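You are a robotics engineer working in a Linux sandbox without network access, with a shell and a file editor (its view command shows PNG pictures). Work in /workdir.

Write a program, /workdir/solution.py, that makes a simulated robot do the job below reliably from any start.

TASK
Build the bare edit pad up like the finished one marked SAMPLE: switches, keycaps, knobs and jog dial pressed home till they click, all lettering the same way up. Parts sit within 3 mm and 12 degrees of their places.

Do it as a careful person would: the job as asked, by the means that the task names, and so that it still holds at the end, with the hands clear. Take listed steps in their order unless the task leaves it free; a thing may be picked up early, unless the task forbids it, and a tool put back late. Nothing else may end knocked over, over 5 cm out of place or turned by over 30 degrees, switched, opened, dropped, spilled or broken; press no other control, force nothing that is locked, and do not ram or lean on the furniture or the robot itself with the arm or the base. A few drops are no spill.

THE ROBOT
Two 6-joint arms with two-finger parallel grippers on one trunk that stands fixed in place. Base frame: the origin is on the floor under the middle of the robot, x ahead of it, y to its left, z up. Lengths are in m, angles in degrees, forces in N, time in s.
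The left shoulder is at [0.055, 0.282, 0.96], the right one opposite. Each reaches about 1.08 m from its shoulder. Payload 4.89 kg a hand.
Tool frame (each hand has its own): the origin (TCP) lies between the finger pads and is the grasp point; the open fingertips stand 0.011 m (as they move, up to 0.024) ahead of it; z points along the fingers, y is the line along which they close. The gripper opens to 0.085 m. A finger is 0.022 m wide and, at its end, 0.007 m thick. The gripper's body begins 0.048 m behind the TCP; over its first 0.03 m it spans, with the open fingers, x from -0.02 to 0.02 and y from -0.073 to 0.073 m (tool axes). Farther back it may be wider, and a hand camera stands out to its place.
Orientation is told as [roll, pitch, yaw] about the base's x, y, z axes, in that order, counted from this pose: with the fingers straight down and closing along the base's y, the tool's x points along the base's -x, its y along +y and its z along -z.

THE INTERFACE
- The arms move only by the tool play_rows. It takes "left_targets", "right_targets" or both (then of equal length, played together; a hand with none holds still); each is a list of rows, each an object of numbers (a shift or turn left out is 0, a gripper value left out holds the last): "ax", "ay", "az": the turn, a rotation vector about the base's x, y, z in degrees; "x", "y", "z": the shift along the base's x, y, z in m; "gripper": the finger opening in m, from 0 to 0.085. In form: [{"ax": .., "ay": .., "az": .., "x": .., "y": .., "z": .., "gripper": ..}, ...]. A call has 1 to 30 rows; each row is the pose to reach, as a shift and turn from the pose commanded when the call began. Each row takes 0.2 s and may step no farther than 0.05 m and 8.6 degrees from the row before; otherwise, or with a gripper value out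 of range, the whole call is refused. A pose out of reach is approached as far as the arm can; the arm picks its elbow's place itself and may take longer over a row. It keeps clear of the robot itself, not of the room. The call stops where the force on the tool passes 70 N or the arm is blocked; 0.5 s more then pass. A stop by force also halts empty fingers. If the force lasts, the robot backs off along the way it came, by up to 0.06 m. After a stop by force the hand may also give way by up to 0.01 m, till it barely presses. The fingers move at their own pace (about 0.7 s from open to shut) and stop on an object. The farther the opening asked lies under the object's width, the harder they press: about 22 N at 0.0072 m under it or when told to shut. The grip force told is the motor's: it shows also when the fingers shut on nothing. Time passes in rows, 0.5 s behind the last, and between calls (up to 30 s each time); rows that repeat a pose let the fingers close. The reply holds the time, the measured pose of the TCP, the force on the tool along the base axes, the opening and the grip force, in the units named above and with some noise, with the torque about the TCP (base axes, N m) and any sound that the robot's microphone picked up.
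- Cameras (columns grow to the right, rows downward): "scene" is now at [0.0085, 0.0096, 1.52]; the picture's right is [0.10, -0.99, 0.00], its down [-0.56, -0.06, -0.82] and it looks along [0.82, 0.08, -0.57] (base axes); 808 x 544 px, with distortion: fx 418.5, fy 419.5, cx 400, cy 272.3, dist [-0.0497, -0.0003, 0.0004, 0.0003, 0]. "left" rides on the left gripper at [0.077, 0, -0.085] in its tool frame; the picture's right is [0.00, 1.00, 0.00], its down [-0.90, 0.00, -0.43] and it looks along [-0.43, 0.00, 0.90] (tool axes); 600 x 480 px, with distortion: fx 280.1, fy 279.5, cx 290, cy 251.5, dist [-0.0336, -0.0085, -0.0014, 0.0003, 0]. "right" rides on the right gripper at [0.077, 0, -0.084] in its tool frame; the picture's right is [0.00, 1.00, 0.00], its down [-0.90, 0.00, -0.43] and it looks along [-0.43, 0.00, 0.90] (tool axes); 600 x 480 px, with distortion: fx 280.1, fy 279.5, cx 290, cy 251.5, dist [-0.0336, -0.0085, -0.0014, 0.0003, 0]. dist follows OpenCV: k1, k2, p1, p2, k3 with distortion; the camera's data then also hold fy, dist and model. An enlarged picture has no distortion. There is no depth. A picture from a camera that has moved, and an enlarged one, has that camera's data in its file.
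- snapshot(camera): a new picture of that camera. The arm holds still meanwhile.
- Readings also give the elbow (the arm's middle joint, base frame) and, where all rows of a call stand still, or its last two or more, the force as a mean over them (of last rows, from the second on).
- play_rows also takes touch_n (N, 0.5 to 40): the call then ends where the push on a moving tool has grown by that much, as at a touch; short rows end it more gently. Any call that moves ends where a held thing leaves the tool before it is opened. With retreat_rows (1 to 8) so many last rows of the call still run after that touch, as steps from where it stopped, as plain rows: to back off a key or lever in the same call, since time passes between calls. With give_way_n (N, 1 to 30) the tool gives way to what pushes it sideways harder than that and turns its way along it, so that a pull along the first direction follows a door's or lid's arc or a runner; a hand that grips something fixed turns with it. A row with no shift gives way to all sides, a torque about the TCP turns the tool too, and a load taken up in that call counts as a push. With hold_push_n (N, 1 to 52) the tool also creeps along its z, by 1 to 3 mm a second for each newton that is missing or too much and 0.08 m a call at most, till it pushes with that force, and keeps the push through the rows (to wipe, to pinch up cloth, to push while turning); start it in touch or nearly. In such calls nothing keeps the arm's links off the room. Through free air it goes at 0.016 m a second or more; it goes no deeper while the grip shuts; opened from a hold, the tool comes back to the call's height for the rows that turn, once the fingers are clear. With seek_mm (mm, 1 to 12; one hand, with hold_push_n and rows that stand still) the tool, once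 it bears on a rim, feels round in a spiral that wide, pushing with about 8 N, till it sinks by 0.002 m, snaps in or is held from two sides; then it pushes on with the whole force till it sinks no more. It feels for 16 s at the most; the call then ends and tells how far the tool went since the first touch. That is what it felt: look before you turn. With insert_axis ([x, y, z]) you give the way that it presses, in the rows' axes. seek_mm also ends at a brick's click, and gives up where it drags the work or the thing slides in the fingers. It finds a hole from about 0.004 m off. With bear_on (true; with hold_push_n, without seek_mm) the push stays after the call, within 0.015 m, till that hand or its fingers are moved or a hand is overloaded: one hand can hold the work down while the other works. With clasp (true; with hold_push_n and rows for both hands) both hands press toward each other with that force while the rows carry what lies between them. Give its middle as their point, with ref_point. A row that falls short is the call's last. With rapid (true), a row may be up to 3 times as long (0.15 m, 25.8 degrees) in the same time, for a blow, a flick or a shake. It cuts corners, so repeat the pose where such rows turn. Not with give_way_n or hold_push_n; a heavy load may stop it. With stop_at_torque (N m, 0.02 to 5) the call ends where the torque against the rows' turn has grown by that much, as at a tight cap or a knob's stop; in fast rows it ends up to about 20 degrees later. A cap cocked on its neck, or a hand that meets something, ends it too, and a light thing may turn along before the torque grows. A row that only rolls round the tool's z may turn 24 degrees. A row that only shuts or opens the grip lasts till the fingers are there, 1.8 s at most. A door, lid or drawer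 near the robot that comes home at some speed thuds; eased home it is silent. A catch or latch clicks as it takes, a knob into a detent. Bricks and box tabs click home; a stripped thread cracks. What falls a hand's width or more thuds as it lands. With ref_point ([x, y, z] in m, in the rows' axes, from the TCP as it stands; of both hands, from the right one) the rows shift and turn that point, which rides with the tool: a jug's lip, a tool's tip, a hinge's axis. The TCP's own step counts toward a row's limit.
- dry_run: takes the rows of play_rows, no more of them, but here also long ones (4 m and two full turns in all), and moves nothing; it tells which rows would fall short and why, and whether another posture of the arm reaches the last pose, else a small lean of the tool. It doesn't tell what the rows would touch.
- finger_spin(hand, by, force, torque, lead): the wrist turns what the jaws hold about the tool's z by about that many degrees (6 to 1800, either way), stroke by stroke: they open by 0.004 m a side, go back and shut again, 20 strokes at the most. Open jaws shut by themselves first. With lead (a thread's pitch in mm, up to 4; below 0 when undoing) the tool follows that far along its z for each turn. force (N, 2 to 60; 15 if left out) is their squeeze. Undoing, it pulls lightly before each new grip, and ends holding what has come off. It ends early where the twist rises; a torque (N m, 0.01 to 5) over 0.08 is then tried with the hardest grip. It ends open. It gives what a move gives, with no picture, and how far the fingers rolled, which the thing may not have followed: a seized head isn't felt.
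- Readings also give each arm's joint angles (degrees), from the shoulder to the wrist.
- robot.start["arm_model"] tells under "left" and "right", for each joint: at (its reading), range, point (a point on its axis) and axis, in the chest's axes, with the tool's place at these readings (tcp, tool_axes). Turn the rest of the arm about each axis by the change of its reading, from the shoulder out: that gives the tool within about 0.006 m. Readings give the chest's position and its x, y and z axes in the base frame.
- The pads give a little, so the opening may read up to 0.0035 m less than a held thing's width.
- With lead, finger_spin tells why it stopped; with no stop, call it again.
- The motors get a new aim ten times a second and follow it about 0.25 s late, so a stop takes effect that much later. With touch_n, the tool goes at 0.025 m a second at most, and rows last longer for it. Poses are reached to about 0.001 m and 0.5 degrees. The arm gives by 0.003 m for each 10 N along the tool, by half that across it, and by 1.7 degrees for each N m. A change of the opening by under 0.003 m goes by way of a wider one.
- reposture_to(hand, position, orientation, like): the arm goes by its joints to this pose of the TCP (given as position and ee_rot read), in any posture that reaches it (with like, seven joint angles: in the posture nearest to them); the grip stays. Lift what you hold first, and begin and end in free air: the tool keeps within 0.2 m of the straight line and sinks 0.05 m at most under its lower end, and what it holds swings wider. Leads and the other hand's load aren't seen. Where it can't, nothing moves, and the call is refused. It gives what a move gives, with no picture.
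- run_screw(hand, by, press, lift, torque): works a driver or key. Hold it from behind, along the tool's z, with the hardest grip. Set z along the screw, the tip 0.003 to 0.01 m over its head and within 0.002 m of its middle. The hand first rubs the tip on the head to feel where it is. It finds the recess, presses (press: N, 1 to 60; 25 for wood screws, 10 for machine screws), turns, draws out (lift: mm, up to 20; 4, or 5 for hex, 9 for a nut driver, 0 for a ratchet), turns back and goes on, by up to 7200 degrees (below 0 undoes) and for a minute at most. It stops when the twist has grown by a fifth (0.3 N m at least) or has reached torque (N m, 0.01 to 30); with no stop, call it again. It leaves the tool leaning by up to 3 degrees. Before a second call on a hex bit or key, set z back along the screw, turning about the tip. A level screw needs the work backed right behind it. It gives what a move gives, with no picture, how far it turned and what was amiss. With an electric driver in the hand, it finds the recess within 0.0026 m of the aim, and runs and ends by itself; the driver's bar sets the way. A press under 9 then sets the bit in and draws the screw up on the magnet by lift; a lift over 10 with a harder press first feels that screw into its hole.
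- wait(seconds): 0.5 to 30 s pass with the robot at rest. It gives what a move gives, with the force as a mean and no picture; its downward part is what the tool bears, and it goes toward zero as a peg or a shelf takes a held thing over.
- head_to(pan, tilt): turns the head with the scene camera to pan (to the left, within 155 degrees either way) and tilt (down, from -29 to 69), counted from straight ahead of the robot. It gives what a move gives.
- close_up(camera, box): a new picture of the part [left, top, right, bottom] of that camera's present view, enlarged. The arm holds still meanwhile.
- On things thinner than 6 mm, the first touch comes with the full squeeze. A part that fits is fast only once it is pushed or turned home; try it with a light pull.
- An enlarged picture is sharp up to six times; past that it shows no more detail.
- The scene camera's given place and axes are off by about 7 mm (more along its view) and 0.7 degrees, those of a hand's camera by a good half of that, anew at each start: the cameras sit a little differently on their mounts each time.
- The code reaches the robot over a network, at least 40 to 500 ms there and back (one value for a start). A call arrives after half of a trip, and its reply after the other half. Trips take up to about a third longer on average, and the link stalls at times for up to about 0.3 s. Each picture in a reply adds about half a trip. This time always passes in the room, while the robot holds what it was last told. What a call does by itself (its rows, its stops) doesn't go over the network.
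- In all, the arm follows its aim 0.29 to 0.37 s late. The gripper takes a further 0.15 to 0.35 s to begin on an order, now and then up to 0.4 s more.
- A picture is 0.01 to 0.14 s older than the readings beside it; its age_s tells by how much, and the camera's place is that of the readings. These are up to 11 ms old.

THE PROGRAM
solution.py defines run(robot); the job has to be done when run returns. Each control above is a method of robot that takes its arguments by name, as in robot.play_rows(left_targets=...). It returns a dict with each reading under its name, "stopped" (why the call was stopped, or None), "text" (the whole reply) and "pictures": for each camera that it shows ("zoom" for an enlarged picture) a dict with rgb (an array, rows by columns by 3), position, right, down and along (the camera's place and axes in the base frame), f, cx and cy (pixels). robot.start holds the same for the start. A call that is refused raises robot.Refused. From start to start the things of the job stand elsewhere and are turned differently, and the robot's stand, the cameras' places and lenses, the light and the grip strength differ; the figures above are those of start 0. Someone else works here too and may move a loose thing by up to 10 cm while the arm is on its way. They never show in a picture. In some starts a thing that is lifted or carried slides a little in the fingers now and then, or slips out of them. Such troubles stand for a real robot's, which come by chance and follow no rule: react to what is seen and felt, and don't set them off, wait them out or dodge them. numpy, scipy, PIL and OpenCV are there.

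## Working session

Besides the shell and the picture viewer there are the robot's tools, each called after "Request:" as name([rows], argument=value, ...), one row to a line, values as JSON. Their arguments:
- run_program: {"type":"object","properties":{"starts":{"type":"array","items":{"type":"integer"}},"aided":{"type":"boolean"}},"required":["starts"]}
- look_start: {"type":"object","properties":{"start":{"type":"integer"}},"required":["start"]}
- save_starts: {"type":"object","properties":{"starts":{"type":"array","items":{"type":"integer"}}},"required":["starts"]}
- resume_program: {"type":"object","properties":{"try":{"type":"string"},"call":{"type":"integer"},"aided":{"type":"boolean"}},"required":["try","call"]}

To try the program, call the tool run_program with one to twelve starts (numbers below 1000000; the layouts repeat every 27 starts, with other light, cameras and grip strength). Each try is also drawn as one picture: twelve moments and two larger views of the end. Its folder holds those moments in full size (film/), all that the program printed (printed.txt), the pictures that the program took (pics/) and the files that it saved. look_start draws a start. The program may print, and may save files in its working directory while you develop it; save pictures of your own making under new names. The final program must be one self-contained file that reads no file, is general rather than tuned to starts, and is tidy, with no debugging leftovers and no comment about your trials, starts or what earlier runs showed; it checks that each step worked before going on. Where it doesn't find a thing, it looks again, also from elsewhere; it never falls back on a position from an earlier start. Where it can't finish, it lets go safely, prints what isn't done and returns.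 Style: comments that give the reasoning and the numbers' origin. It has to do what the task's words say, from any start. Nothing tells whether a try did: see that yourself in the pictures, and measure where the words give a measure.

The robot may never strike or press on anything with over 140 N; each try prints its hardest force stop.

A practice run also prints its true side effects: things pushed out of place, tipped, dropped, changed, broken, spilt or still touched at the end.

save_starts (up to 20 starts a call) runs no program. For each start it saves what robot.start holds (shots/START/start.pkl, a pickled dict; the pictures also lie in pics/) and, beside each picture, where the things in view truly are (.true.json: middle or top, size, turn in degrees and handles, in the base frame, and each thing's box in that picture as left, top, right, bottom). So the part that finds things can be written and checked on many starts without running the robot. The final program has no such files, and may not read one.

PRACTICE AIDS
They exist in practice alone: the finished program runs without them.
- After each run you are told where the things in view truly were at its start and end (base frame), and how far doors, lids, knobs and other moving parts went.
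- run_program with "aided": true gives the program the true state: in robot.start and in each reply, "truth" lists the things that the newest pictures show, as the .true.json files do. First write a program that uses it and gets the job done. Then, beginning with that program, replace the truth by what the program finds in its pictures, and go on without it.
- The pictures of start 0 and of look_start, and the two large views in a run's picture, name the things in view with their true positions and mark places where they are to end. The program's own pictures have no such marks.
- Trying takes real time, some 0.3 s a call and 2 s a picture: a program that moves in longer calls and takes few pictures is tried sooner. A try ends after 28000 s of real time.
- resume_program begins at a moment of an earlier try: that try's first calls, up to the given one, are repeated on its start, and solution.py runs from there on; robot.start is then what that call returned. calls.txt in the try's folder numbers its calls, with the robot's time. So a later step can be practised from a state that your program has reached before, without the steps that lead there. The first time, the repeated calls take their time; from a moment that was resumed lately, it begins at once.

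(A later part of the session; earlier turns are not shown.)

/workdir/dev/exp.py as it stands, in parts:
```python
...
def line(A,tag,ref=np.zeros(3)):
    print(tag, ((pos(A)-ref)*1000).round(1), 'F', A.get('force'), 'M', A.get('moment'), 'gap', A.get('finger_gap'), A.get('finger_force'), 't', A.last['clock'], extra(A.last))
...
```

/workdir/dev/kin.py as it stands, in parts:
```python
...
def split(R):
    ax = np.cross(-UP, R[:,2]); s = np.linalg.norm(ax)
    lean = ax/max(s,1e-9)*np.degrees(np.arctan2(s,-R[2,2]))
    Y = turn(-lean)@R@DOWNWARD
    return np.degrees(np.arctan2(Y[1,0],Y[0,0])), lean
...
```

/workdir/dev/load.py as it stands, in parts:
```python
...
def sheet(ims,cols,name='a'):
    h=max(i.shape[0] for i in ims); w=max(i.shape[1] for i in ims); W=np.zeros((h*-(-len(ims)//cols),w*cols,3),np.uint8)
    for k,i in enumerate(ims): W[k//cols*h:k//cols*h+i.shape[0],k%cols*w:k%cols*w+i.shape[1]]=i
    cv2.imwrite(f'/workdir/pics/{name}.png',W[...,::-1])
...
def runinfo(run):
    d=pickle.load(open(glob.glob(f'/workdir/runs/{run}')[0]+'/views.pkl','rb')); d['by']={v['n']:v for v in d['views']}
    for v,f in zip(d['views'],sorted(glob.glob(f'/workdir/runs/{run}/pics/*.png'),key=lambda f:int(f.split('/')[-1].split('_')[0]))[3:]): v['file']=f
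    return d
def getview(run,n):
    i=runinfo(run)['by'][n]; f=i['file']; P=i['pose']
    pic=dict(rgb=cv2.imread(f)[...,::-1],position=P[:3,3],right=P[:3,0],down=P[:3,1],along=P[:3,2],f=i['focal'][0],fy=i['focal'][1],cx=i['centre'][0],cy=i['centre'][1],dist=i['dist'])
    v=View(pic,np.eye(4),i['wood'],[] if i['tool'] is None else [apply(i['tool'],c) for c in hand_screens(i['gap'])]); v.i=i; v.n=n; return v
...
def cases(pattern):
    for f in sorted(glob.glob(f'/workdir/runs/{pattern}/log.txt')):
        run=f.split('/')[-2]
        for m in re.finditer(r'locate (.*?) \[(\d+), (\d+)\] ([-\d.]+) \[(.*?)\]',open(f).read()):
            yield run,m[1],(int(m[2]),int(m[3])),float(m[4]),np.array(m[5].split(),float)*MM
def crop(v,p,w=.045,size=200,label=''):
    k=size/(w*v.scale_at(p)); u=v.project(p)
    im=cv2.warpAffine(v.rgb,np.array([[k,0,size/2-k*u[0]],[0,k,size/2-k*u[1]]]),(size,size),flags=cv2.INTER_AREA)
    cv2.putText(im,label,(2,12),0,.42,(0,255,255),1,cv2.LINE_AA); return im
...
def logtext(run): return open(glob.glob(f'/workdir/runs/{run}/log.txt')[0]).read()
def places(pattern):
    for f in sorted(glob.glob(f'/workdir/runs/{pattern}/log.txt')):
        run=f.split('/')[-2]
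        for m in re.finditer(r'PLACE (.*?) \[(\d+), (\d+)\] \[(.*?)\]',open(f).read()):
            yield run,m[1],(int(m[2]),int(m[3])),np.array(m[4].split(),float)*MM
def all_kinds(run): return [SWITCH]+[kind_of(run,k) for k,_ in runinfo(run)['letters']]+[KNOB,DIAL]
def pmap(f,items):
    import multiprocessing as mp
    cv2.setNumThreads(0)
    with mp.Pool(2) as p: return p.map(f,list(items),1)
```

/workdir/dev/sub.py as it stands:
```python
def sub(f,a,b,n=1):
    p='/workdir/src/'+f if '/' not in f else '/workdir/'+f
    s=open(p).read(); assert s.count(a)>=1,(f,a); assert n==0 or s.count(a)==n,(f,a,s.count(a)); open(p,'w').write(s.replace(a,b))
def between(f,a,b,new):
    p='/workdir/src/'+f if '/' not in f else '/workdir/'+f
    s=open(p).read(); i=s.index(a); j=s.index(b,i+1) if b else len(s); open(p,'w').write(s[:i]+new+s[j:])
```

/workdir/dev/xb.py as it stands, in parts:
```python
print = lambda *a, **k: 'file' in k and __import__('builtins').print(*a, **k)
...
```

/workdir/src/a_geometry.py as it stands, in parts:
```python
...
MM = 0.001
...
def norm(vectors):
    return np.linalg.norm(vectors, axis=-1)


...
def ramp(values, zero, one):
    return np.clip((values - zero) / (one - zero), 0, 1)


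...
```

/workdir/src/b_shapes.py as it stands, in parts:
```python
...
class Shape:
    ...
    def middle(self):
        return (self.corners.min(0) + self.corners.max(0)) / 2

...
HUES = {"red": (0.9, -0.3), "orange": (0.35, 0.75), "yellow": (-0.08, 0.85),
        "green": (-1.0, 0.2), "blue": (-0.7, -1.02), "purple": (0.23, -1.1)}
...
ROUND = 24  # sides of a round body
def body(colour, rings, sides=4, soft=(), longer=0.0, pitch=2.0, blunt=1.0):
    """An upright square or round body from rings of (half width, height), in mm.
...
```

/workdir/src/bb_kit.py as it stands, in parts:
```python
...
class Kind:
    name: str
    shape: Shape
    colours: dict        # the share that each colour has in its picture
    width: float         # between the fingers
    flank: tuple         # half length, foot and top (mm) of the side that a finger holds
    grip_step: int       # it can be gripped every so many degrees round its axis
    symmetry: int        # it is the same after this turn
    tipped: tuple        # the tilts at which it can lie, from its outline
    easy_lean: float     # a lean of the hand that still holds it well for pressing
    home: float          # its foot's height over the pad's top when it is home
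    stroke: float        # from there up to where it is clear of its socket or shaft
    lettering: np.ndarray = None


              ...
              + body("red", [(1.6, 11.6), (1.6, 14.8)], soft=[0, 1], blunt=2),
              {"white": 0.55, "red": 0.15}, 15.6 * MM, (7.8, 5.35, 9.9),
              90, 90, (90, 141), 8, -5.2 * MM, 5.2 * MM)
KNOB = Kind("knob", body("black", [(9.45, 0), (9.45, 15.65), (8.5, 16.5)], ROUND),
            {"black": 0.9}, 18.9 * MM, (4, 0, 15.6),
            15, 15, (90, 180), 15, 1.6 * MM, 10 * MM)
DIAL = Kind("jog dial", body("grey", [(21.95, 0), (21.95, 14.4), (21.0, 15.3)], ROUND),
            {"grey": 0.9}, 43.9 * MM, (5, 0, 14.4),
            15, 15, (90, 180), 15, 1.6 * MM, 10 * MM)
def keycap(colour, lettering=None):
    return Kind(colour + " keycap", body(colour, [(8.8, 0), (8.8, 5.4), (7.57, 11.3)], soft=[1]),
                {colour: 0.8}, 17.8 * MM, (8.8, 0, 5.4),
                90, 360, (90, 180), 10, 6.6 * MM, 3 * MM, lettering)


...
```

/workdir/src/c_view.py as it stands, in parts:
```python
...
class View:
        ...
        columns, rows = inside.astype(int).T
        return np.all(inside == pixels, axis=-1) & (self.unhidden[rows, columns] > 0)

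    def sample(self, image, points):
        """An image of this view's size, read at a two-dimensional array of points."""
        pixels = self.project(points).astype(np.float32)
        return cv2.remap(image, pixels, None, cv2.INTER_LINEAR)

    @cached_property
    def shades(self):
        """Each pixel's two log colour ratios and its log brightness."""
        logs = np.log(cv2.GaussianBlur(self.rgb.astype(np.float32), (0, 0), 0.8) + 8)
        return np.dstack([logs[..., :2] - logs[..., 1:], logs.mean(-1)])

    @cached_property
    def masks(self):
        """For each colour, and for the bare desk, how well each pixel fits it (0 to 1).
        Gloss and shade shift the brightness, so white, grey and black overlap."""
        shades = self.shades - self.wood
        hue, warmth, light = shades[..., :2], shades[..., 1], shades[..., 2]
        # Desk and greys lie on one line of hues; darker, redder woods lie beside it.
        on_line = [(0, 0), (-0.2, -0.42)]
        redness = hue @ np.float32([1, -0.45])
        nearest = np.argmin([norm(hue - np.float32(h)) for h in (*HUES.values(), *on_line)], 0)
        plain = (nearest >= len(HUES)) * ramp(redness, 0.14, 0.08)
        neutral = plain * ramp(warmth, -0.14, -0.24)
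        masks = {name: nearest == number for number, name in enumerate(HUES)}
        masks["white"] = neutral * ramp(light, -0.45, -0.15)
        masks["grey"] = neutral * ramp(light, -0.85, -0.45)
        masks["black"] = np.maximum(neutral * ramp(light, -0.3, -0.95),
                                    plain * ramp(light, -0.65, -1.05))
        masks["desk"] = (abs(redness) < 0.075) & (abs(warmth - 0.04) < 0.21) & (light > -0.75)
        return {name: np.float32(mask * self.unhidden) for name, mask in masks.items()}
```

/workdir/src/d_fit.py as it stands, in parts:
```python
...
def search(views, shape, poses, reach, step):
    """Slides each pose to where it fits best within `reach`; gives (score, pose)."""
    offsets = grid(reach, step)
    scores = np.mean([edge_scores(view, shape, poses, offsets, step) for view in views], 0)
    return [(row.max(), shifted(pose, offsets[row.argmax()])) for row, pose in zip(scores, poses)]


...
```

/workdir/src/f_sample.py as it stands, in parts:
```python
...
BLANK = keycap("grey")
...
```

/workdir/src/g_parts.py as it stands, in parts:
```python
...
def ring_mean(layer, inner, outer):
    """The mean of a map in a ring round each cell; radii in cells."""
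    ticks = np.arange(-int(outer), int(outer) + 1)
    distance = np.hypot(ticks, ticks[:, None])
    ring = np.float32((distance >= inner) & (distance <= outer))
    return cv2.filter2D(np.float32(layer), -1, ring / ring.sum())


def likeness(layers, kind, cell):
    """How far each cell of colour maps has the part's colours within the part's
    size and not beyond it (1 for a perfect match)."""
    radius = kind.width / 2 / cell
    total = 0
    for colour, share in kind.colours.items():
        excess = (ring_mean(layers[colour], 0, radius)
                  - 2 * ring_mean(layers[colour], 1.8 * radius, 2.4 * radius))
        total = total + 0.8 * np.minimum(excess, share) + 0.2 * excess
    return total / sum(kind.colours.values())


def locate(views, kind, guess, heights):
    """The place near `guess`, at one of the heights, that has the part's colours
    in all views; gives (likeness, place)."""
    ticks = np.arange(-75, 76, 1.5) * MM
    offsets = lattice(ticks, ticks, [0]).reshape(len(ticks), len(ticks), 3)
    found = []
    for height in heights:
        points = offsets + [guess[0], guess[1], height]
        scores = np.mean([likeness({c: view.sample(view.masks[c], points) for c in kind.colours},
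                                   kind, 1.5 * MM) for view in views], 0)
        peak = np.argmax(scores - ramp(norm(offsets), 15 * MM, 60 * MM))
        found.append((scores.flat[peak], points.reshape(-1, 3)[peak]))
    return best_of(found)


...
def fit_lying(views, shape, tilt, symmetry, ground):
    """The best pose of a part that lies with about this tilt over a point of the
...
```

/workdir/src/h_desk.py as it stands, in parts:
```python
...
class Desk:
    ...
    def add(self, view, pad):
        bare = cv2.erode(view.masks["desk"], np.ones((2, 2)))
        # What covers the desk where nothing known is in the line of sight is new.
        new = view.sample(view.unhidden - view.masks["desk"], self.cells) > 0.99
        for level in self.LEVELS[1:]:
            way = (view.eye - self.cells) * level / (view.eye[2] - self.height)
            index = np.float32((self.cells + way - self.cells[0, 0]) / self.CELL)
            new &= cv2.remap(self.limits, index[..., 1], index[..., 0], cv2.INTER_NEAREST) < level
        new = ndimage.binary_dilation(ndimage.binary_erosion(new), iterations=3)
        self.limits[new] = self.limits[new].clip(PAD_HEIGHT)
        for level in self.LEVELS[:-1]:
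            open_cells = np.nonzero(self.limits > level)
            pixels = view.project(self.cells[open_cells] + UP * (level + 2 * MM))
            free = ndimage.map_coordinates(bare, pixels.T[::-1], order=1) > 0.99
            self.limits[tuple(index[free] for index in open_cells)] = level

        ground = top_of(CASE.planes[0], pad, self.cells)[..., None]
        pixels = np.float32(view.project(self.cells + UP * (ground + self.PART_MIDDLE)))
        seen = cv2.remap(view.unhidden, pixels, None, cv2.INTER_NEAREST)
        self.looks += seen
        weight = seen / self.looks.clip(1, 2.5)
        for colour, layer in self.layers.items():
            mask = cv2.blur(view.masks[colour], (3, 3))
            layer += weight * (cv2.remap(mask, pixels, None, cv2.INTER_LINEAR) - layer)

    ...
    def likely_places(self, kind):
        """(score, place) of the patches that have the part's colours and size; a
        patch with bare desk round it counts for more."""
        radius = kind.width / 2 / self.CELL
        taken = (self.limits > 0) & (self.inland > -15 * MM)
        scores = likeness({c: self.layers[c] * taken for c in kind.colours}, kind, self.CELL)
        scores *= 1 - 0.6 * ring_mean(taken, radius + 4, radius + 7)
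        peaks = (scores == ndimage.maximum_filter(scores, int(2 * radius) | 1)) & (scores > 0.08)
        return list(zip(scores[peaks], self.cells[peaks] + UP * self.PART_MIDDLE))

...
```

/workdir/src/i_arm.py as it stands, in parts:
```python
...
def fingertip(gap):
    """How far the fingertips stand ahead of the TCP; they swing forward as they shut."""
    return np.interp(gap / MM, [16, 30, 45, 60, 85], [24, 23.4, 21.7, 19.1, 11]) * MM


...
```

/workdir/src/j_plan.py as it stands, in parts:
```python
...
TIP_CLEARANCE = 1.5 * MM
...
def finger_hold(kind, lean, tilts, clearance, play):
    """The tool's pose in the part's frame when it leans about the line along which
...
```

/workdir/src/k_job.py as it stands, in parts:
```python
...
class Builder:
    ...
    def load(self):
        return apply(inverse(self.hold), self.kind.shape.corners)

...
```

Request:
run_program(starts=[0,1,5,6], aided=true)

```text
start 0: the program ran to its end; ended at 515 s after 374 calls; force stops 0; side effects: none; picture: runs/013_start0/film.png
truly, at the start (base frame, m): bare edit pad middle [0.795, 0.15, 0.798], turned -90.0 degrees; key switch middle [0.829, 0.489, 0.787], turned -5.0 degrees; rec keycap middle [0.679, 0.133, 0.786], turned 155.0 degrees; key switch middle [0.835, 0.379, 0.787], turned 89.0 degrees; play keycap middle [0.693, -0.094, 0.786], turned 108.0 degrees; key switch middle [0.699, 0.108, 0.787], turned 127.0 degrees; stop keycap middle [0.762, -0.159, 0.786], turned 39.0 degrees; key switch middle [0.684, 0.231, 0.787], turned -164.0 degrees; loop keycap middle [0.706, -0.017, 0.786], turned -3.0 degrees; key switch middle [0.865, 0.505, 0.787], turned -91.0 degrees; undo keycap middle [0.897, 0.077, 0.786], turned -148.0 degrees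; key switch middle [0.834, 0.44, 0.787], turned -120.0 degrees; mark keycap middle [0.882, 0.121, 0.786], turned -71.0 degrees; key switch middle [0.698, 0.038, 0.787], turned -173.0 degrees; solo keycap middle [0.669, -0.046, 0.786], turned 162.0 degrees; key switch middle [0.68, 0.176, 0.787], turned 45.0 degrees
truly, at the end (base frame, m): bare edit pad middle [0.795, 0.15, 0.798], turned -90.0 degrees; key switch middle [0.829, 0.489, 0.787], turned -5.0 degrees; rec keycap middle [0.679, 0.133, 0.786], turned 155.0 degrees; key switch middle [0.835, 0.379, 0.787], turned 89.0 degrees; play keycap middle [0.693, -0.094, 0.786], turned 108.0 degrees; key switch middle [0.699, 0.108, 0.787], turned 127.0 degrees; stop keycap middle [0.762, -0.159, 0.786], turned 39.0 degrees; key switch middle [0.815, 0.201, 0.807], turned -90.0 degrees; loop keycap middle [0.706, -0.017, 0.786], turned -3.0 degrees; key switch middle [0.865, 0.505, 0.787], turned -91.0 degrees; undo keycap middle [0.815, 0.224, 0.817], turned -90.0 degrees; key switch middle [0.834, 0.44, 0.787], turned -120.0 degrees; mark keycap middle [0.815, 0.201, 0.817], turned -90.0 degrees; key switch middle [0.815, 0.224, 0.807], turned 180.0 degrees; solo keycap middle [0.815, 0.178, 0.817], turned -89.0 degrees; key switch middle [0.815, 0.178, 0.807], turned 0.0 degrees

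start 1: the program ran to its end; ended at 633 s after 404 calls; force stops 0; side effects: none; picture: runs/013_start1/film.png
truly, at the start (base frame, m): bare edit pad middle [0.795, 0.1, 0.798], turned -90.0 degrees; key switch middle [0.71, 0.091, 0.787], turned -81.0 degrees; rec keycap middle [0.688, 0.2, 0.786], turned -13.0 degrees; key switch middle [0.715, 0.143, 0.787], turned 170.0 degrees; play keycap middle [0.717, -0.074, 0.786], turned -14.0 degrees; key switch middle [0.692, 0.259, 0.787], turned 11.0 degrees; stop keycap middle [0.771, -0.058, 0.786], turned 27.0 degrees; key switch middle [0.678, 0.391, 0.787], turned 29.0 degrees; loop keycap middle [0.69, -0.03, 0.786], turned -77.0 degrees; key switch middle [0.661, 0.097, 0.787], turned -129.0 degrees; undo keycap middle [0.751, -0.247, 0.786], turned 97.0 degrees; key switch middle [0.874, 0.17, 0.787], turned -152.0 degrees; mark keycap middle [0.716, 0.011, 0.786], turned 123.0 degrees; key switch middle [0.865, 0.351, 0.787], turned 93.0 degrees; solo keycap middle [0.693, 0.048, 0.786], turned -91.0 degrees; key switch middle [0.746, 0.469, 0.787], turned -166.0 degrees
truly, at the end (base frame, m): bare edit pad middle [0.795, 0.1, 0.798], turned -90.0 degrees; key switch middle [0.831, 0.331, 0.788], turned -30.0 degrees; rec keycap middle [0.701, 0.428, 0.789], turned 173.0 degrees; key switch middle [0.715, 0.143, 0.787], turned 170.0 degrees; play keycap middle [0.717, -0.074, 0.786], turned -14.0 degrees; key switch middle [0.692, 0.259, 0.787], turned 11.0 degrees; stop keycap middle [0.702, 0.186, 0.789], turned -120.0 degrees; key switch middle [0.678, 0.391, 0.787], turned 29.0 degrees; loop keycap middle [0.693, -0.028, 0.786], turned -83.0 degrees; key switch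 middle [0.721, -0.144, 0.788], turned 82.0 degrees; undo keycap middle [0.752, -0.245, 0.786], turned 97.0 degrees; key switch middle [0.874, 0.17, 0.787], turned -152.0 degrees; mark keycap middle [0.717, 0.009, 0.786], turned 126.0 degrees; key switch middle [0.865, 0.351, 0.787], turned 93.0 degrees; solo keycap middle [0.705, 0.101, 0.789], turned -90.0 degrees; key switch middle [0.746, 0.469, 0.787], turned -166.0 degrees

start 5: the program ran to its end; ended at 422 s after 338 calls; force stops 0; side effects: none; picture: runs/013_start5/film.png
truly, at the start (base frame, m): bare edit pad middle [0.845, 0.1, 0.798], turned -90.0 degrees; key switch middle [0.76, 0.196, 0.787], turned -84.0 degrees; rec keycap middle [0.807, -0.074, 0.786], turned -166.0 degrees; key switch middle [0.756, 0.062, 0.787], turned -38.0 degrees; play keycap middle [0.79, -0.21, 0.786], turned 146.0 degrees; key switch middle [0.917, 0.297, 0.787], turned 14.0 degrees; stop keycap middle [0.75, 0.02, 0.786], turned -132.0 degrees; key switch middle [0.947, -0.007, 0.787], turned 142.0 degrees; loop keycap middle [0.767, -0.032, 0.786], turned -138.0 degrees; key switch middle [0.842, 0.404, 0.787], turned 63.0 degrees; undo keycap middle [0.743, -0.215, 0.786], turned -173.0 degrees; key switch middle [0.884, 0.294, 0.787], turned 176.0 degrees; mark keycap middle [0.957, 0.118, 0.786], turned 162.0 degrees; key switch middle [0.735, 0.416, 0.787], turned 173.0 degrees; solo keycap middle [0.716, -0.024, 0.786], turned 30.0 degrees; key switch middle [0.905, 0.239, 0.787], turned -19.0 degrees
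truly, at the end (base frame, m): bare edit pad middle [0.845, 0.1, 0.798], turned -90.0 degrees; key switch middle [0.76, 0.196, 0.787], turned -84.0 degrees; rec keycap middle [0.807, -0.074, 0.786], turned -166.0 degrees; key switch middle [0.733, -0.085, 0.788], turned -170.0 degrees; play keycap middle [0.792, -0.211, 0.786], turned 146.0 degrees; key switch middle [0.917, 0.297, 0.787], turned 14.0 degrees; stop keycap middle [0.818, -0.128, 0.786], turned -44.0 degrees; key switch middle [0.947, -0.007, 0.787], turned 142.0 degrees; loop keycap middle [0.772, -0.038, 0.786], turned -139.0 degrees; key switch middle [0.842, 0.404, 0.787], turned 63.0 degrees; undo keycap middle [0.743, -0.215, 0.786], turned -173.0 degrees; key switch middle [0.884, 0.294, 0.787], turned 176.0 degrees; mark keycap middle [0.957, 0.118, 0.786], turned 162.0 degrees; key switch middle [0.735, 0.416, 0.787], turned 173.0 degrees; solo keycap middle [0.756, 0.059, 0.786], turned 0.0 degrees; key switch middle [0.905, 0.239, 0.787], turned -19.0 degrees

start 6: the program ran to its end; ended at 473 s after 375 calls; force stops 0; side effects: none; picture: runs/013_start6/film.png
truly, at the start (base frame, m): bare edit pad middle [0.795, 0.1, 0.798], turned -90.0 degrees; key switch middle [0.891, 0.414, 0.787], turned -104.0 degrees; rec keycap middle [0.711, -0.073, 0.786], turned 83.0 degrees; key switch middle [0.695, 0.261, 0.787], turned -16.0 degrees; play keycap middle [0.871, -0.01, 0.786], turned -85.0 degrees; key switch middle [0.888, 0.131, 0.787], turned 6.0 degrees; stop keycap middle [0.667, -0.042, 0.786], turned 32.0 degrees; key switch middle [0.676, 0.211, 0.787], turned 179.0 degrees; loop keycap middle [0.694, 0.008, 0.786], turned -7.0 degrees; key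 switch middle [0.857, 0.23, 0.787], turned -53.0 degrees; undo keycap middle [0.817, 0.235, 0.786], turned -39.0 degrees; key switch middle [0.697, 0.418, 0.787], turned -10.0 degrees; mark keycap middle [0.732, -0.155, 0.786], turned -36.0 degrees; key switch middle [0.755, -0.049, 0.787], turned 76.0 degrees; solo keycap middle [0.669, -0.082, 0.786], turned 87.0 degrees; key switch middle [0.716, 0.195, 0.787], turned 61.0 degrees
truly, at the end (base frame, m): bare edit pad middle [0.795, 0.1, 0.798], turned -90.0 degrees; key switch middle [0.891, 0.414, 0.787], turned -104.0 degrees; rec keycap middle [0.715, -0.077, 0.786], turned 95.0 degrees; key switch middle [0.695, 0.261, 0.787], turned -16.0 degrees; play keycap middle [0.871, -0.01, 0.786], turned -85.0 degrees; key switch middle [0.746, -0.027, 0.788], turned -30.0 degrees; stop keycap middle [0.71, 0.139, 0.786], turned 20.0 degrees; key switch middle [0.712, 0.525, 0.788], turned -115.0 degrees; loop keycap middle [0.695, 0.019, 0.786], turned 1.0 degrees; key switch middle [0.857, 0.23, 0.787], turned -53.0 degrees; undo keycap middle [0.817, 0.235, 0.786], turned -39.0 degrees; key switch middle [0.697, 0.418, 0.787], turned -10.0 degrees; mark keycap middle [0.742, -0.162, 0.786], turned -33.0 degrees; key switch middle [0.737, 0.205, 0.788], turned 166.0 degrees; solo keycap middle [0.702, 0.1, 0.789], turned 118.0 degrees; key switch middle [0.714, 0.196, 0.787], turned 71.0 degrees
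```

```bash
cd /workdir && grep " X \|press\|heard\|MISHAP" runs/013_start0/log.txt | sed 's/  */ /g; s/stopped in row//; s/the force on the tool.*\[/F [/' | cut -c1-290; for s in 1 5 6; do grep "PLACE\|MISHAP\|LOST\|Error" runs/013_start$s/log.txt | sed 's/  */ /g; s/{.*//' | cut -c1-100; done
```

```text
 76 104 X switch pull rest [-0.7 -0.3 7.7] [0.3, 0.2, 0.1] gap 15.5 ['left_mean force: [0.05, -0.01, 0.1]', 'right_mean force: [-0.04, -0.08, -0.1]', "left joints allow a turn about the tool's z of: [180.0, -170.0]"]
 77 107 ! play_rows  7 (left hand): F ['heard: snap']
 77 107 press switch True end [-0.7 0.3 0.1] [-0.6, 0.8, 1.8]
 78 109 X switch pull up [-0.7 0.3 0.1] [1.3, 0.2, -0.6] gap 15.5 
 79 110 X switch pull up [-1.5 -0. 0.3] [1.3, 2.5, -4.4] gap 15.5 
 80 112 X switch pull up [-2.2 -0.1 1. ] [0.3, 1.5, -5.6] gap 15.5 
 81 114 X switch pull up [-1.7 -0.6 1.9] [-0.8, -0.6, -4.8] gap 15.5 
 82 116 press switch False end [-1.3 -0.2 -3.1] [-0.7, 0.5, -0.2]
 87 121 X true [('bare edit pad', [0.794, 0.149, 0.798], -90.0, 0), ('key switch', [0.814, 0.224, 0.807], -180.0, 0)]
 115 156 X switch seek rest [2.2 2.2 7.6] [0.0, 1.4, -0.4] gap 15.7 ['left_mean force: [0.04, 0.09, -0.02]', 'right_mean force: [-0.11, 0.02, 0.01]', "left joints allow a turn about the tool's z of: [270.0, -70.0]"]
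 116 162 ! play_rows  10 (left hand): it sank and bears again, or is held from two sides; the commanded pose is now the measured one ['heard: snap']
 116 162 X switch seek seek [-0.4 0.6 0.9] [0.4, 0.3, 1.4] gap 15.7  10 (left hand): it sank and bears again, or i ['left_mean force: [-2.56, -0.24, 7.27]', 'right_mean force: [0.01, 0.03, -0.01]', "left joints allow a turn about the tool's z of: [270.0, -70.0]", 'the left tool went since 
 117 164 X switch seek after [-0.3 0.6 0.9] [0.0, 0.1, 0.3] gap 15.7 
 122 169 X true [('bare edit pad', [0.794, 0.15, 0.798], -89.0, 0), ('key switch', [0.814, 0.201, 0.807], -90.0, 0)]
 147 200 X switch tips rest [-0.7 0. 7.3] [-0.7, -0.1, 0.7] gap 15.5 ['left_mean force: [-0.17, 0.16, 0.27]', 'right_mean force: [-0.21, -0.21, 0.02]', "left joints allow a turn about the tool's z of: [90.0, -250.0]"]
 148 203 X switch tips soft [-0. -0.1 2.6] [0.6, -0.9, -0.4] gap 15.5  10 (left hand): the force on the tool changed 
 155 213 ! play_rows  9 (left hand): F ['heard: snap']
 155 213 X switch tips tips [ 1.4 -0.3 -0. ] [0.2, 0.3, 1.3] gap 0.0  9 (left hand): the force on the tool changed 
 156 215 X switch tips tips [ 1.5 -0.3 -0.1] [-1.5, -0.5, 3.1] gap 0.0  7 (left hand): the force on the tool changed 
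 160 219 X true [('bare edit pad', [0.794, 0.15, 0.798], -89.0, 0), ('key switch', [0.814, 0.178, 0.807], 0.0, 0)]
 184 252 X blue keycap seek rest [1.6 2. 5.3] [-0.1, 0.2, -0.6] gap 17.4 ['left_mean force: [0.11, 0.05, 0.1]', 'right_mean force: [0.12, 0.05, -0.09]', "left joints allow a turn about the tool's z of: [180.0, -170.0]"]
 185 254 ! play_rows  7 (left hand): it sank and bears again, or is held from two sides; the commanded pose is now the measured one ['heard: snap']
 185 254 X blue keycap seek seek [ 0.4 0.5 -0.2] [1.1, -0.3, 1.1] gap 17.4  7 (left hand): it sank and bears again, or is ['left_mean force: [-1.32, -2.58, 4.73]', 'right_mean force: [-0.14, -0.15, -0.09]', "left joints allow a turn about the tool's z of: [180.0, -170.0]", 'the left tool w
 186 256 X blue keycap seek after [ 0.5 0.5 -0.2] [2.2, -1.0, 0.7] gap 17.4 
 191 262 X true [('bare edit pad', [0.794, 0.15, 0.798], -89.0, 0), ('undo keycap', [0.814, 0.224, 0.817], -89.0, 0), ('key switch', [0.814, 0.224, 0.807], -180.0, 0)]
 218 297 X orange keycap tips rest [-0.6 0.4 4.8] [0.3, 0.8, -0.1] gap 17.5 ['left_mean force: [-0.01, 0.08, -0.05]', 'right_mean force: [0.01, -0.07, 0.06]', "left joints allow a turn about the tool's z of: [90.0, -250.0]"]
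 219 299 X orange keycap tips soft [-0.6 -0.5 2.3] [1.4, 0.1, 0.5] gap 17.5  5 (left hand): the force on the tool changed 
 227 309 ! play_rows  8 (left hand): F ['heard: snap']
 227 309 X orange keycap tips tips [ 0.5 1.1 -0. ] [-0.6, -2.0, 2.0] gap 0.0  8 (left hand): the force on the tool changed 
 228 311 X orange keycap tips tips [ 0.9 1.5 -0.1] [-0.4, -0.5, 5.0] gap 0.0  8 (left hand): the force on the tool changed 
 232 315 X true [('bare edit pad', [0.794, 0.15, 0.798], -89.0, 0), ('key switch', [0.814, 0.201, 0.807], -90.0, 0), ('mark keycap', [0.814, 0.201, 0.817], -90.0, 0)]
 258 349 X purple keycap pull rest [2. 1.9 4.8] [-0.3, 0.1, -0.5] gap 17.8 ['left_mean force: [0.05, -0.02, -0.26]', 'right_mean force: [-0.09, 0.12, -0.17]', "left joints allow a turn about the tool's z of: [270.0, -70.0]"]
 259 352 ! play_rows  6 (left hand): F ['heard: snap']
 259 352 press purple keycap True end [-2. -1.1 -0.4] [-4.7, -0.6, 1.2]
 260 353 X purple keycap pull up [-0.1 0.9 -0.2] [-4.9, -2.4, 0.1] gap 17.7 
 261 355 X purple keycap pull up [ 0.3 0.7 -0.1] [-4.7, -0.3, -1.2] gap 17.9 
 262 356 ! play_rows None ['heard: pop']
 262 356 X purple keycap pull up [1.5 0.9 2.6] [-1.6, 0.5, -0.1] gap 17.9 
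 263 358 X purple keycap pull up [2.5 1.3 3.4] [1.3, 0.0, 0.0] gap 17.9 
 264 360 ! play_rows  6 (left hand): F ['heard: snap']
 264 360 press purple keycap True end [-0.7 -0.8 -1. ] [-3.7, -0.5, 1.7]
 269 366 X true [('bare edit pad', [0.795, 0.15, 0.798], -90.0, 0), ('solo keycap', [0.815, 0.178, 0.817], -89.0, 0), ('key switch', [0.815, 0.178, 0.807], 0.0, 0)]
 294 400 X knob seek rest [ 2.7 2. 12.2] [0.0, -0.1, 0.1] gap 18.2 ['left_mean force: [0.12, 0.01, 0.05]', 'right_mean force: [-0.09, -0.01, -0.1]', "left joints allow a turn about the tool's z of: [210.0, -130.0]"]
 295 406 ! play_rows  10 (left hand): it sank and bears again, or is held from two sides; the commanded pose is now the measured one ['heard: snap']
 295 406 X knob seek seek [-0.1 0.4 0.4] [0.6, 0.4, 0.9] gap 18.2  10 (left hand): it sank and bears again, or i ['left_mean force: [0.16, 0.24, 6.99]', 'right_mean force: [0.03, -0.05, -0.1]', "left joints allow a turn about the tool's z of: [210.0, -130.0]", 'the left tool went since the
 296 408 X knob seek after [-0.1 0.4 0.4] [-1.1, -0.8, -0.5] gap 18.2 
 301 413 X true [('bare edit pad', [0.795, 0.15, 0.798], -90.0, 0)]
 330 450 X knob tips rest [-0.4 -0. 11.8] [0.3, -0.4, -0.5] gap 18.9 ['left_mean force: [-0.25, 0.17, -0.01]', 'right_mean force: [0.15, -0.16, -0.02]', "left joints allow a turn about the tool's z of: [130.0, -220.0]"]
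 331 452 X knob tips soft [-0.2 0.7 9.3] [0.7, -0.7, 0.6] gap 18.9  7 (left hand): the force on the tool changed 
 337 462 ! play_rows  11 (left hand): F ['heard: snap']
 337 462 X knob tips tips [-0.5 0.1 -0.6] [0.9, -0.2, 1.7] gap 0.0  11 (left hand): the force on the tool changed 
 338 464 X knob tips tips [ 0.2 0.2 -0.6] [-2.4, -0.1, 4.5] gap 0.0  7 (left hand): the force on the tool changed 
 342 468 X true [('bare edit pad', [0.795, 0.15, 0.798], -90.0, 0)]
 366 500 X jog dial seek rest [ 1.9 1.8 12.3] [-0.4, 0.1, 0.0] gap 43.7 ['left_mean force: [0.12, -0.12, -0.61]', 'right_mean force: [0.07, 0.05, -0.06]', "left joints allow a turn about the tool's z of: [250.0, -100.0]"]
 367 504 ! play_rows  10 (left hand): it sank and bears again, or is held from two sides; the commanded pose is now the measured one ['heard: snap']
 367 504 X jog dial seek seek [ 0.1 0.8 -0.2] [0.8, -0.5, 0.8] gap 43.7  10 (left hand): it sank and bears again, or i ['left_mean force: [-0.98, 0.24, 5.96]', 'right_mean force: [-0.12, 0.11, 0.08]', "left joints allow a turn about the tool's z of: [250.0, -100.0]", 'the left tool went si
 368 506 X jog dial seek after [ 0.1 0.8 -0.1] [0.3, 0.0, 0.1] gap 43.7 
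 373 511 X true [('bare edit pad', [0.795, 0.15, 0.798], -90.0, 0)]
 96 158 PLACE switch [92, 96] [831. 331. 788.] tilt 90 
 107 175 MISHAP it is no longer where it was
 125 207 MISHAP the arm didn't arrive: stopped in row 24 (left hand): the held thing left the tool; 
 142 234 MISHAP it isn't held properly
 159 259 MISHAP it isn't held properly
 194 306 PLACE purple keycap [190, 194] [705. 101. 789.] tilt 92 
 243 377 PLACE red keycap [239, 243] [701. 428. 789.] tilt 92 
 258 403 MISHAP it isn't held properly
 308 481 PLACE black keycap [304, 308] [702. 186. 789.] tilt 92 
 325 506 MISHAP it isn't held properly
 352 551 LOST
 378 590 LOST
 403 628 LOST
 92 117 PLACE switch [88, 92] [733. -85. 788.] tilt 77 
 148 182 PLACE purple keycap [144, 148] [756. 59. 786.] tilt 180 
 171 212 LOST
 199 242 MISHAP it isn't held properly
 247 300 PLACE black keycap [243, 247] [ 818. -128. 786.] tilt 180 
 266 324 MISHAP it isn't held properly
 302 366 LOST
 84 110 PLACE switch [80, 84] [712. 525. 788.] tilt 90 
 117 156 PLACE switch [113, 117] [714. 196. 787.] tilt 0 
 149 195 PLACE switch [145, 149] [746. -27. 788.] tilt 77 
 174 225 MISHAP it isn't held properly
 207 264 PLACE purple keycap [203, 207] [702. 100. 789.] tilt 105 
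 232 292 MISHAP it isn't held properly
 297 366 PLACE black keycap [293, 297] [710. 139. 786.] tilt 180 
 314 387 MISHAP it isn't held properly
 342 428 LOST
 366 461 LOST
```

```bash
cd /workdir && export OMP_NUM_THREADS=1 && grep -h -B4 -A2 "held properly" runs/013_start[15]/log.txt | sed 's/  */ /g' | cut -c1-130 | head -30; cat > /tmp/t2.py <<'E'
exec(open('dev/load.py').read())
for t in (80,105):
    h,w=finger_hold(BLANK,-50,[0,t],TIP_CLEARANCE,8*MM); tip=h[:3,3]+h[:3,2]*fingertip(.0178); print(t,w,(tip+h[:3,0]*.011)/MM,(tip-h[:3,0]*.011)/MM)
ims=[]
for run,name,ns,p in places('013*'):
    ims+=[crop(getview(run,n),p,.04,150,'%s %d'%(run[-2:],n)) for n in ns]
sheet(ims,8)
E
python /tmp/t2.py
```

```text
 134 217 letters blue keycap ['0.98', '0.12', '0.89', '0.13']
 134 217 grasp blue keycap cost 2.0 left DESK slant 50 lean 50 stretch 0.753 roll 40 clash 1.8 cpu 0.0
 138 228 settle [ 0.3 0.2 -0.1] -> [ 0.3 0.2 -0.1] 0 rot [ 0.1 -0.1 0.4]
 141 232 settle [-1. 0. -0.3] -> [ 0.1 0.3 -0.2] 2 rot [ 0.1 -0.1 0.3]
 142 234 MISHAP it isn't held properly
 151 245 locate orange keycap [147, 151] 1.03 [715.5 11.5 789. ] off [0. 1.5 0.7]
 151 245 fit orange keycap q 0.87 [715.9 10.7 780.4] yaw 32.9 tilt 0.0 ['0.85 0.89', '0.89 0.85'] cpu 0.1
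 151 245 letters orange keycap ['0.93', '0.06', '0.80', '0.07']
 151 245 grasp orange keycap cost 1.6 left DESK slant 50 lean 50 stretch 0.499 roll -35 clash 1.5 cpu 0.0
 156 254 settle [-0.3 0.7 -0.7] -> [-0.2 -0.1 0.3] 1 rot [-0.2 -0.1 0.3]
 158 257 settle [1. 0.1 0.3] -> [-0.2 -0.3 0.1] 1 rot [-0.2 -0.1 0.3]
 159 259 MISHAP it isn't held properly
 168 270 locate purple keycap [164, 168] 1.02 [693. 49. 789.] off [0. 0. 0.7]
 168 270 fit purple keycap q 0.85 [692.5 48.3 780.4] yaw -0.0 tilt 0.0 ['0.87 0.65', '0.93 0.81'] cpu 0.1
--
 251 389 letters green keycap ['0.98', '0.06', '0.74', '0.04']
 251 389 grasp green keycap cost 1.7 left DESK slant 50 lean 50 stretch 0.556 roll 12 clash 1.5 cpu 0.0
 256 400 settle [ 0.2 -0.7 0.6] -> [0.1 0.5 0.2] 1 rot [ 0. -0.2 -0.2]
 257 401 settle [0. 0.4 0.5] -> [0. 0.4 0.5] 0 rot [ 0.1 -0.2 -0.1]
 258 403 MISHAP it isn't held properly
 267 416 locate black keycap [263, 267] 1.05 [747. 418. 789.] off [-1.5 0. 0.7]
 267 416 fit black keycap q 0.65 [748.8 421.6 792. ] yaw 67.1 tilt 115.0 ['0.53 0.95', '0.51 0.92'] cpu 0.8
--
 316 491 letters yellow keycap ['0.93', '0.13', '0.70', '0.15']
 316 491 grasp yellow keycap cost 1.6 left DESK slant 50 lean 50 stretch 0.565 roll 40 clash 1.5 cpu 0.0
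 323 502 settle [ 1.6 0.6 -0.4] -> [ 0.4 0.2 -0.1] 3 rot [0.2 0.1 0.1]
 324 504 settle [ 0.2 0.2 -0.1] -> [ 0.2 0.2 -0.1] 0 rot [0.2 0. 0.1]
 325 506 MISHAP it isn't held properly
 334 519 locate knob [330, 334] 1.02 [816. 407.5 791.6] off [ 0. -1.5 3.2]
 334 519 fit knob q 0.83 [815.4 406.7 780.4] yaw 12.0 tilt 0.0 ['0.81 0.85', '0.83 0.88'] cpu 0.1
80 9.492819711042939 [-6.35  0.    1.5 ] [ 7.79  0.   18.35]
105 11.0 [-15.68   0.     1.5 ] [-1.54  0.   18.35]
```

View /workdir/pics/a.png

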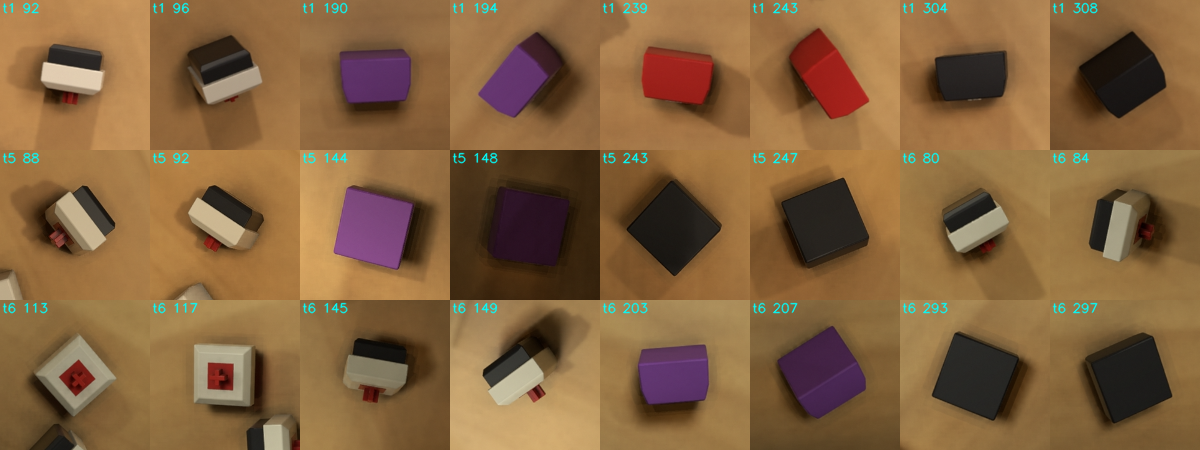

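```bash
cd /workdir && export OMP_NUM_THREADS=1 && cat > /tmp/e.py <<'E'
exec(open('dev/sub.py').read())
between('c_view.py','''    @cached_property
    def masks''',None,'''    @cached_property
    def bare_desk(self):
        """Which pixels show the desk. Dark ones don't count: they may be the floor,
        or a glossy wall that mirrors the wood."""
        redness, warmth, light = tones(self.shades - self.wood)
        bare = (abs(redness) < 0.075) & (abs(warmth - 0.04) < 0.21) & (light > -0.75)
        return np.float32(bare * self.unhidden)

    def shadow(self):
        """How the light at each pixel differs from the usual, judged by the wood near it."""
        shades = np.float32(self.shades - self.wood)[::8, ::8]
        redness, warmth, _ = tones(shades)
        wooden = (abs(redness) < 0.075) & (abs(warmth - 0.13) < 0.25) & (self.unhidden[::8, ::8] > 0)
        wooden = np.float32(wooden)[..., None]
        near = (ndimage.gaussian_filter(shades * wooden, (5, 5, 0))
                / (ndimage.gaussian_filter(wooden, (5, 5, 0)) + 0.02))
        return cv2.resize(near, tuple(self.size))

    @cached_property
    def masks(self):
        """For each colour, how well each pixel fits it (0 to 1). Gloss and shade
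        shift the brightness, so white, grey and black overlap."""
        shades = self.shades - self.wood - self.shadow() * [0.5, 0.5, 0.85]
        redness, warmth, light = tones(shades)
        wood_and_grey = [(0, 0), (-0.2, -0.42)]
        nearest = np.argmin([norm(shades[..., :2] - hue)
                             for hue in (*HUES.values(), *wood_and_grey)], axis=0)
        plain = (nearest >= len(HUES)) * ramp(redness, 0.14, 0.08)
        neutral = plain * ramp(warmth, -0.14, -0.24)
        masks = {name: nearest == number for number, name in enumerate(HUES)}
        masks["white"] = neutral * ramp(light, -0.45, -0.15)
        masks["grey"] = neutral * ramp(light, -0.85, -0.45)
        masks["black"] = np.maximum(neutral * ramp(light, -0.25, -0.85),
                                    plain * ramp(light, -0.65, -1.05))
        return {name: np.float32(mask * self.unhidden) for name, mask in masks.items()}


def tones(shades):
    """Redness, warmth and lightness. The desk and all greys lie on one line of hues;
    redness is the distance from that line."""
    return shades[..., 0] - 0.45 * shades[..., 1], shades[..., 1], shades[..., 2]


''')
sub('h_desk.py','view.masks["desk"]','view.bare_desk',2)
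sub('bb_kit.py','    colours: dict        # the share that each colour has in its picture','    looks: list          # the share of each colour in its picture, for each way it may lie')
sub('bb_kit.py','''{"white": 0.55, "red": 0.15}, 15.6 * MM, (7.8, 5.35, 9.9),
              90, 90, (90, 141),''','''[{"white": 0.55, "red": 0.15}, {"white": 0.25, "black": 0.5}],
              15.6 * MM, (7.8, 5.35, 9.9), 90, 90, (90, 77, 141),''')
sub('bb_kit.py','{"black": 0.9}','[{"black": 0.9}]');sub('bb_kit.py','{"grey": 0.9}','[{"grey": 0.9}]');sub('bb_kit.py','{colour: 0.8}','[{colour: 0.8}]')
sub('bb_kit.py','90, 360, (90, 180)','90, 360, (92, 105, 180)')
between('g_parts.py','def likeness','def locate','''def likeness(layer_of, kind, cell):
    """How far each cell of colour maps has the part's colours within the part's size
    and not beyond it (1 for a perfect match). Its first look is the likeliest."""
    radius = kind.width / 2 / cell
    scores = []
    for look, likelihood in zip(kind.looks, (1, 0.7)):
        total = 0
        for colour, share in look.items():
            layer = layer_of(colour)
            excess = ring_mean(layer, 0, radius) - 2 * ring_mean(layer, 1.8 * radius, 2.4 * radius)
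            total = total + 0.8 * np.minimum(excess, share) + 0.2 * excess
        scores.append(likelihood * total / sum(look.values()))
    return np.max(scores, axis=0)


''')
sub('g_parts.py','''[likeness({c: view.sample(view.masks[c], points) for c in kind.colours},
                                   kind, 1.5 * MM) for view in views], 0)''','''[likeness(lambda colour: view.sample(view.masks[colour], points),
                                   kind, 1.5 * MM) for view in views], 0)''')
sub('h_desk.py','likeness({c: self.layers[c] * taken for c in kind.colours}, kind','likeness(lambda colour: self.layers[colour] * taken, kind')
E
python /tmp/e.py; cat > /tmp/t2.py <<'E'
exec(open('dev/load.py').read())
ims=[];L=[]
for run,name,ns,s,p in cases('011*'):
    if name in('knob','black keycap') and not any(r==run and norm((q-p)[:2])<.004 for r,_,q in L):
        L.append((run,ns,p)); ims.append(crop(getview(run,ns[0]),p,.04,130,'%d %s %d'%(len(L)-1,run[-2:],ns[0])))
pickle.dump(L,open('/tmp/L.pkl','wb')); sheet(ims,10)
E
python /tmp/t2.py
```

```text
(no output)
```

View /workdir/pics/a.png

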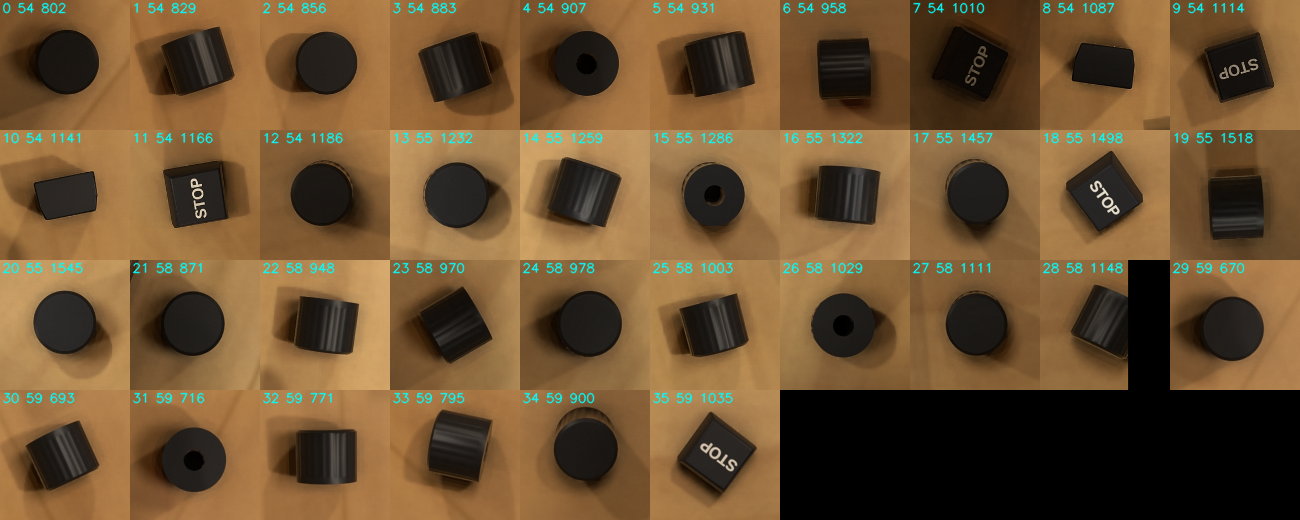

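```bash
cd /workdir && export OMP_NUM_THREADS=1 && cat > /tmp/e.py <<'E'
exec(open('dev/sub.py').read())
sub('bb_kit.py','(8.5, 16.5)], ROUND),','(8.5, 16.5)], ROUND)\n            + body("black", [(3.05, 0)], ROUND),')
sub('bb_kit.py','(21.0, 15.3)], ROUND),','(21.0, 15.3)], ROUND)\n            + body("black", [(4.05, 0)], ROUND),')
E
python /tmp/e.py; cat > dev/mkset.py <<'E'
exec(open('dev/load.py').read())
R=pickle.load(open('/tmp/R.pkl','rb')); L=pickle.load(open('/tmp/L.pkl','rb')); D=[]
man={10:'jog dial',75:'jog dial',145:'jog dial',146:'jog dial',185:'jog dial',19:'white keycap',92:'white keycap',33:'blue keycap',104:'blue keycap',175:'blue keycap',80:'knob',83:'knob',87:'switch'}
for i,(c,o) in enumerate(R):
    D.append((c[0],c[2],c[3],man.get(i) or (o[0][1] if o and o[0][0]>.76 else None),90 if i==87 else 0))
for (run,ns,p),l in zip(L,'K0 K90 K0 K90 K180 K90 K90 C0 C90 C0 C90 C0 K0 K0 K90 K180 K90 K0 C0 K90 K0 K0 K90 K90 K0 K90 K180 K0 x K0 K90 K180 K90 K90 K0 C0'.split()):
    if l!='x': D.append((run,ns,p,dict(K='knob',C='black keycap')[l[0]],int(l[1:])))
for run,name,ns,p in places('013*'): D.append((run,ns,p,name,int(re.search(r'PLACE.*\[%d, %d\].*?tilt (\d+)'%ns,logtext(run))[1])))
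pickle.dump(D,open('dev/set.pkl','wb')); print(len(D))
E
python dev/mkset.py; cat > /tmp/t.py <<'E'
exec(open('dev/load.py').read())
D=pickle.load(open('dev/set.pkl','rb'))
def work(i):
    run,ns,place,name,tilt=D[i]; views=[getview(run,n) for n in ns]; h=runinfo(run)['desk']; out=[]
    for k in all_kinds(run):
        s,p=locate(views,k,place,h+k.shape.middle[2]+np.arange(0,46,9)*MM)
        if k.name==name and s<.35: print('low',i,name,tilt,s)
        if s>.15 and norm((p-place)[:2])<.02:
            for t in (0,*k.tipped):
                q,pose=fit_lying(views,k.shape,t,k.symmetry,np.r_[p[:2],h]); out.append((i,k.name,t,s,q,pose))
    return out
F=sum(pmap(work,range(len(D))),[]); pickle.dump(F,open('/tmp/F.pkl','wb')); print(len(F))
E
time python /tmp/t.py
```

```text
263
2728
real	5m4.375s
user	9m44.799s
sys	0m4.505s
```

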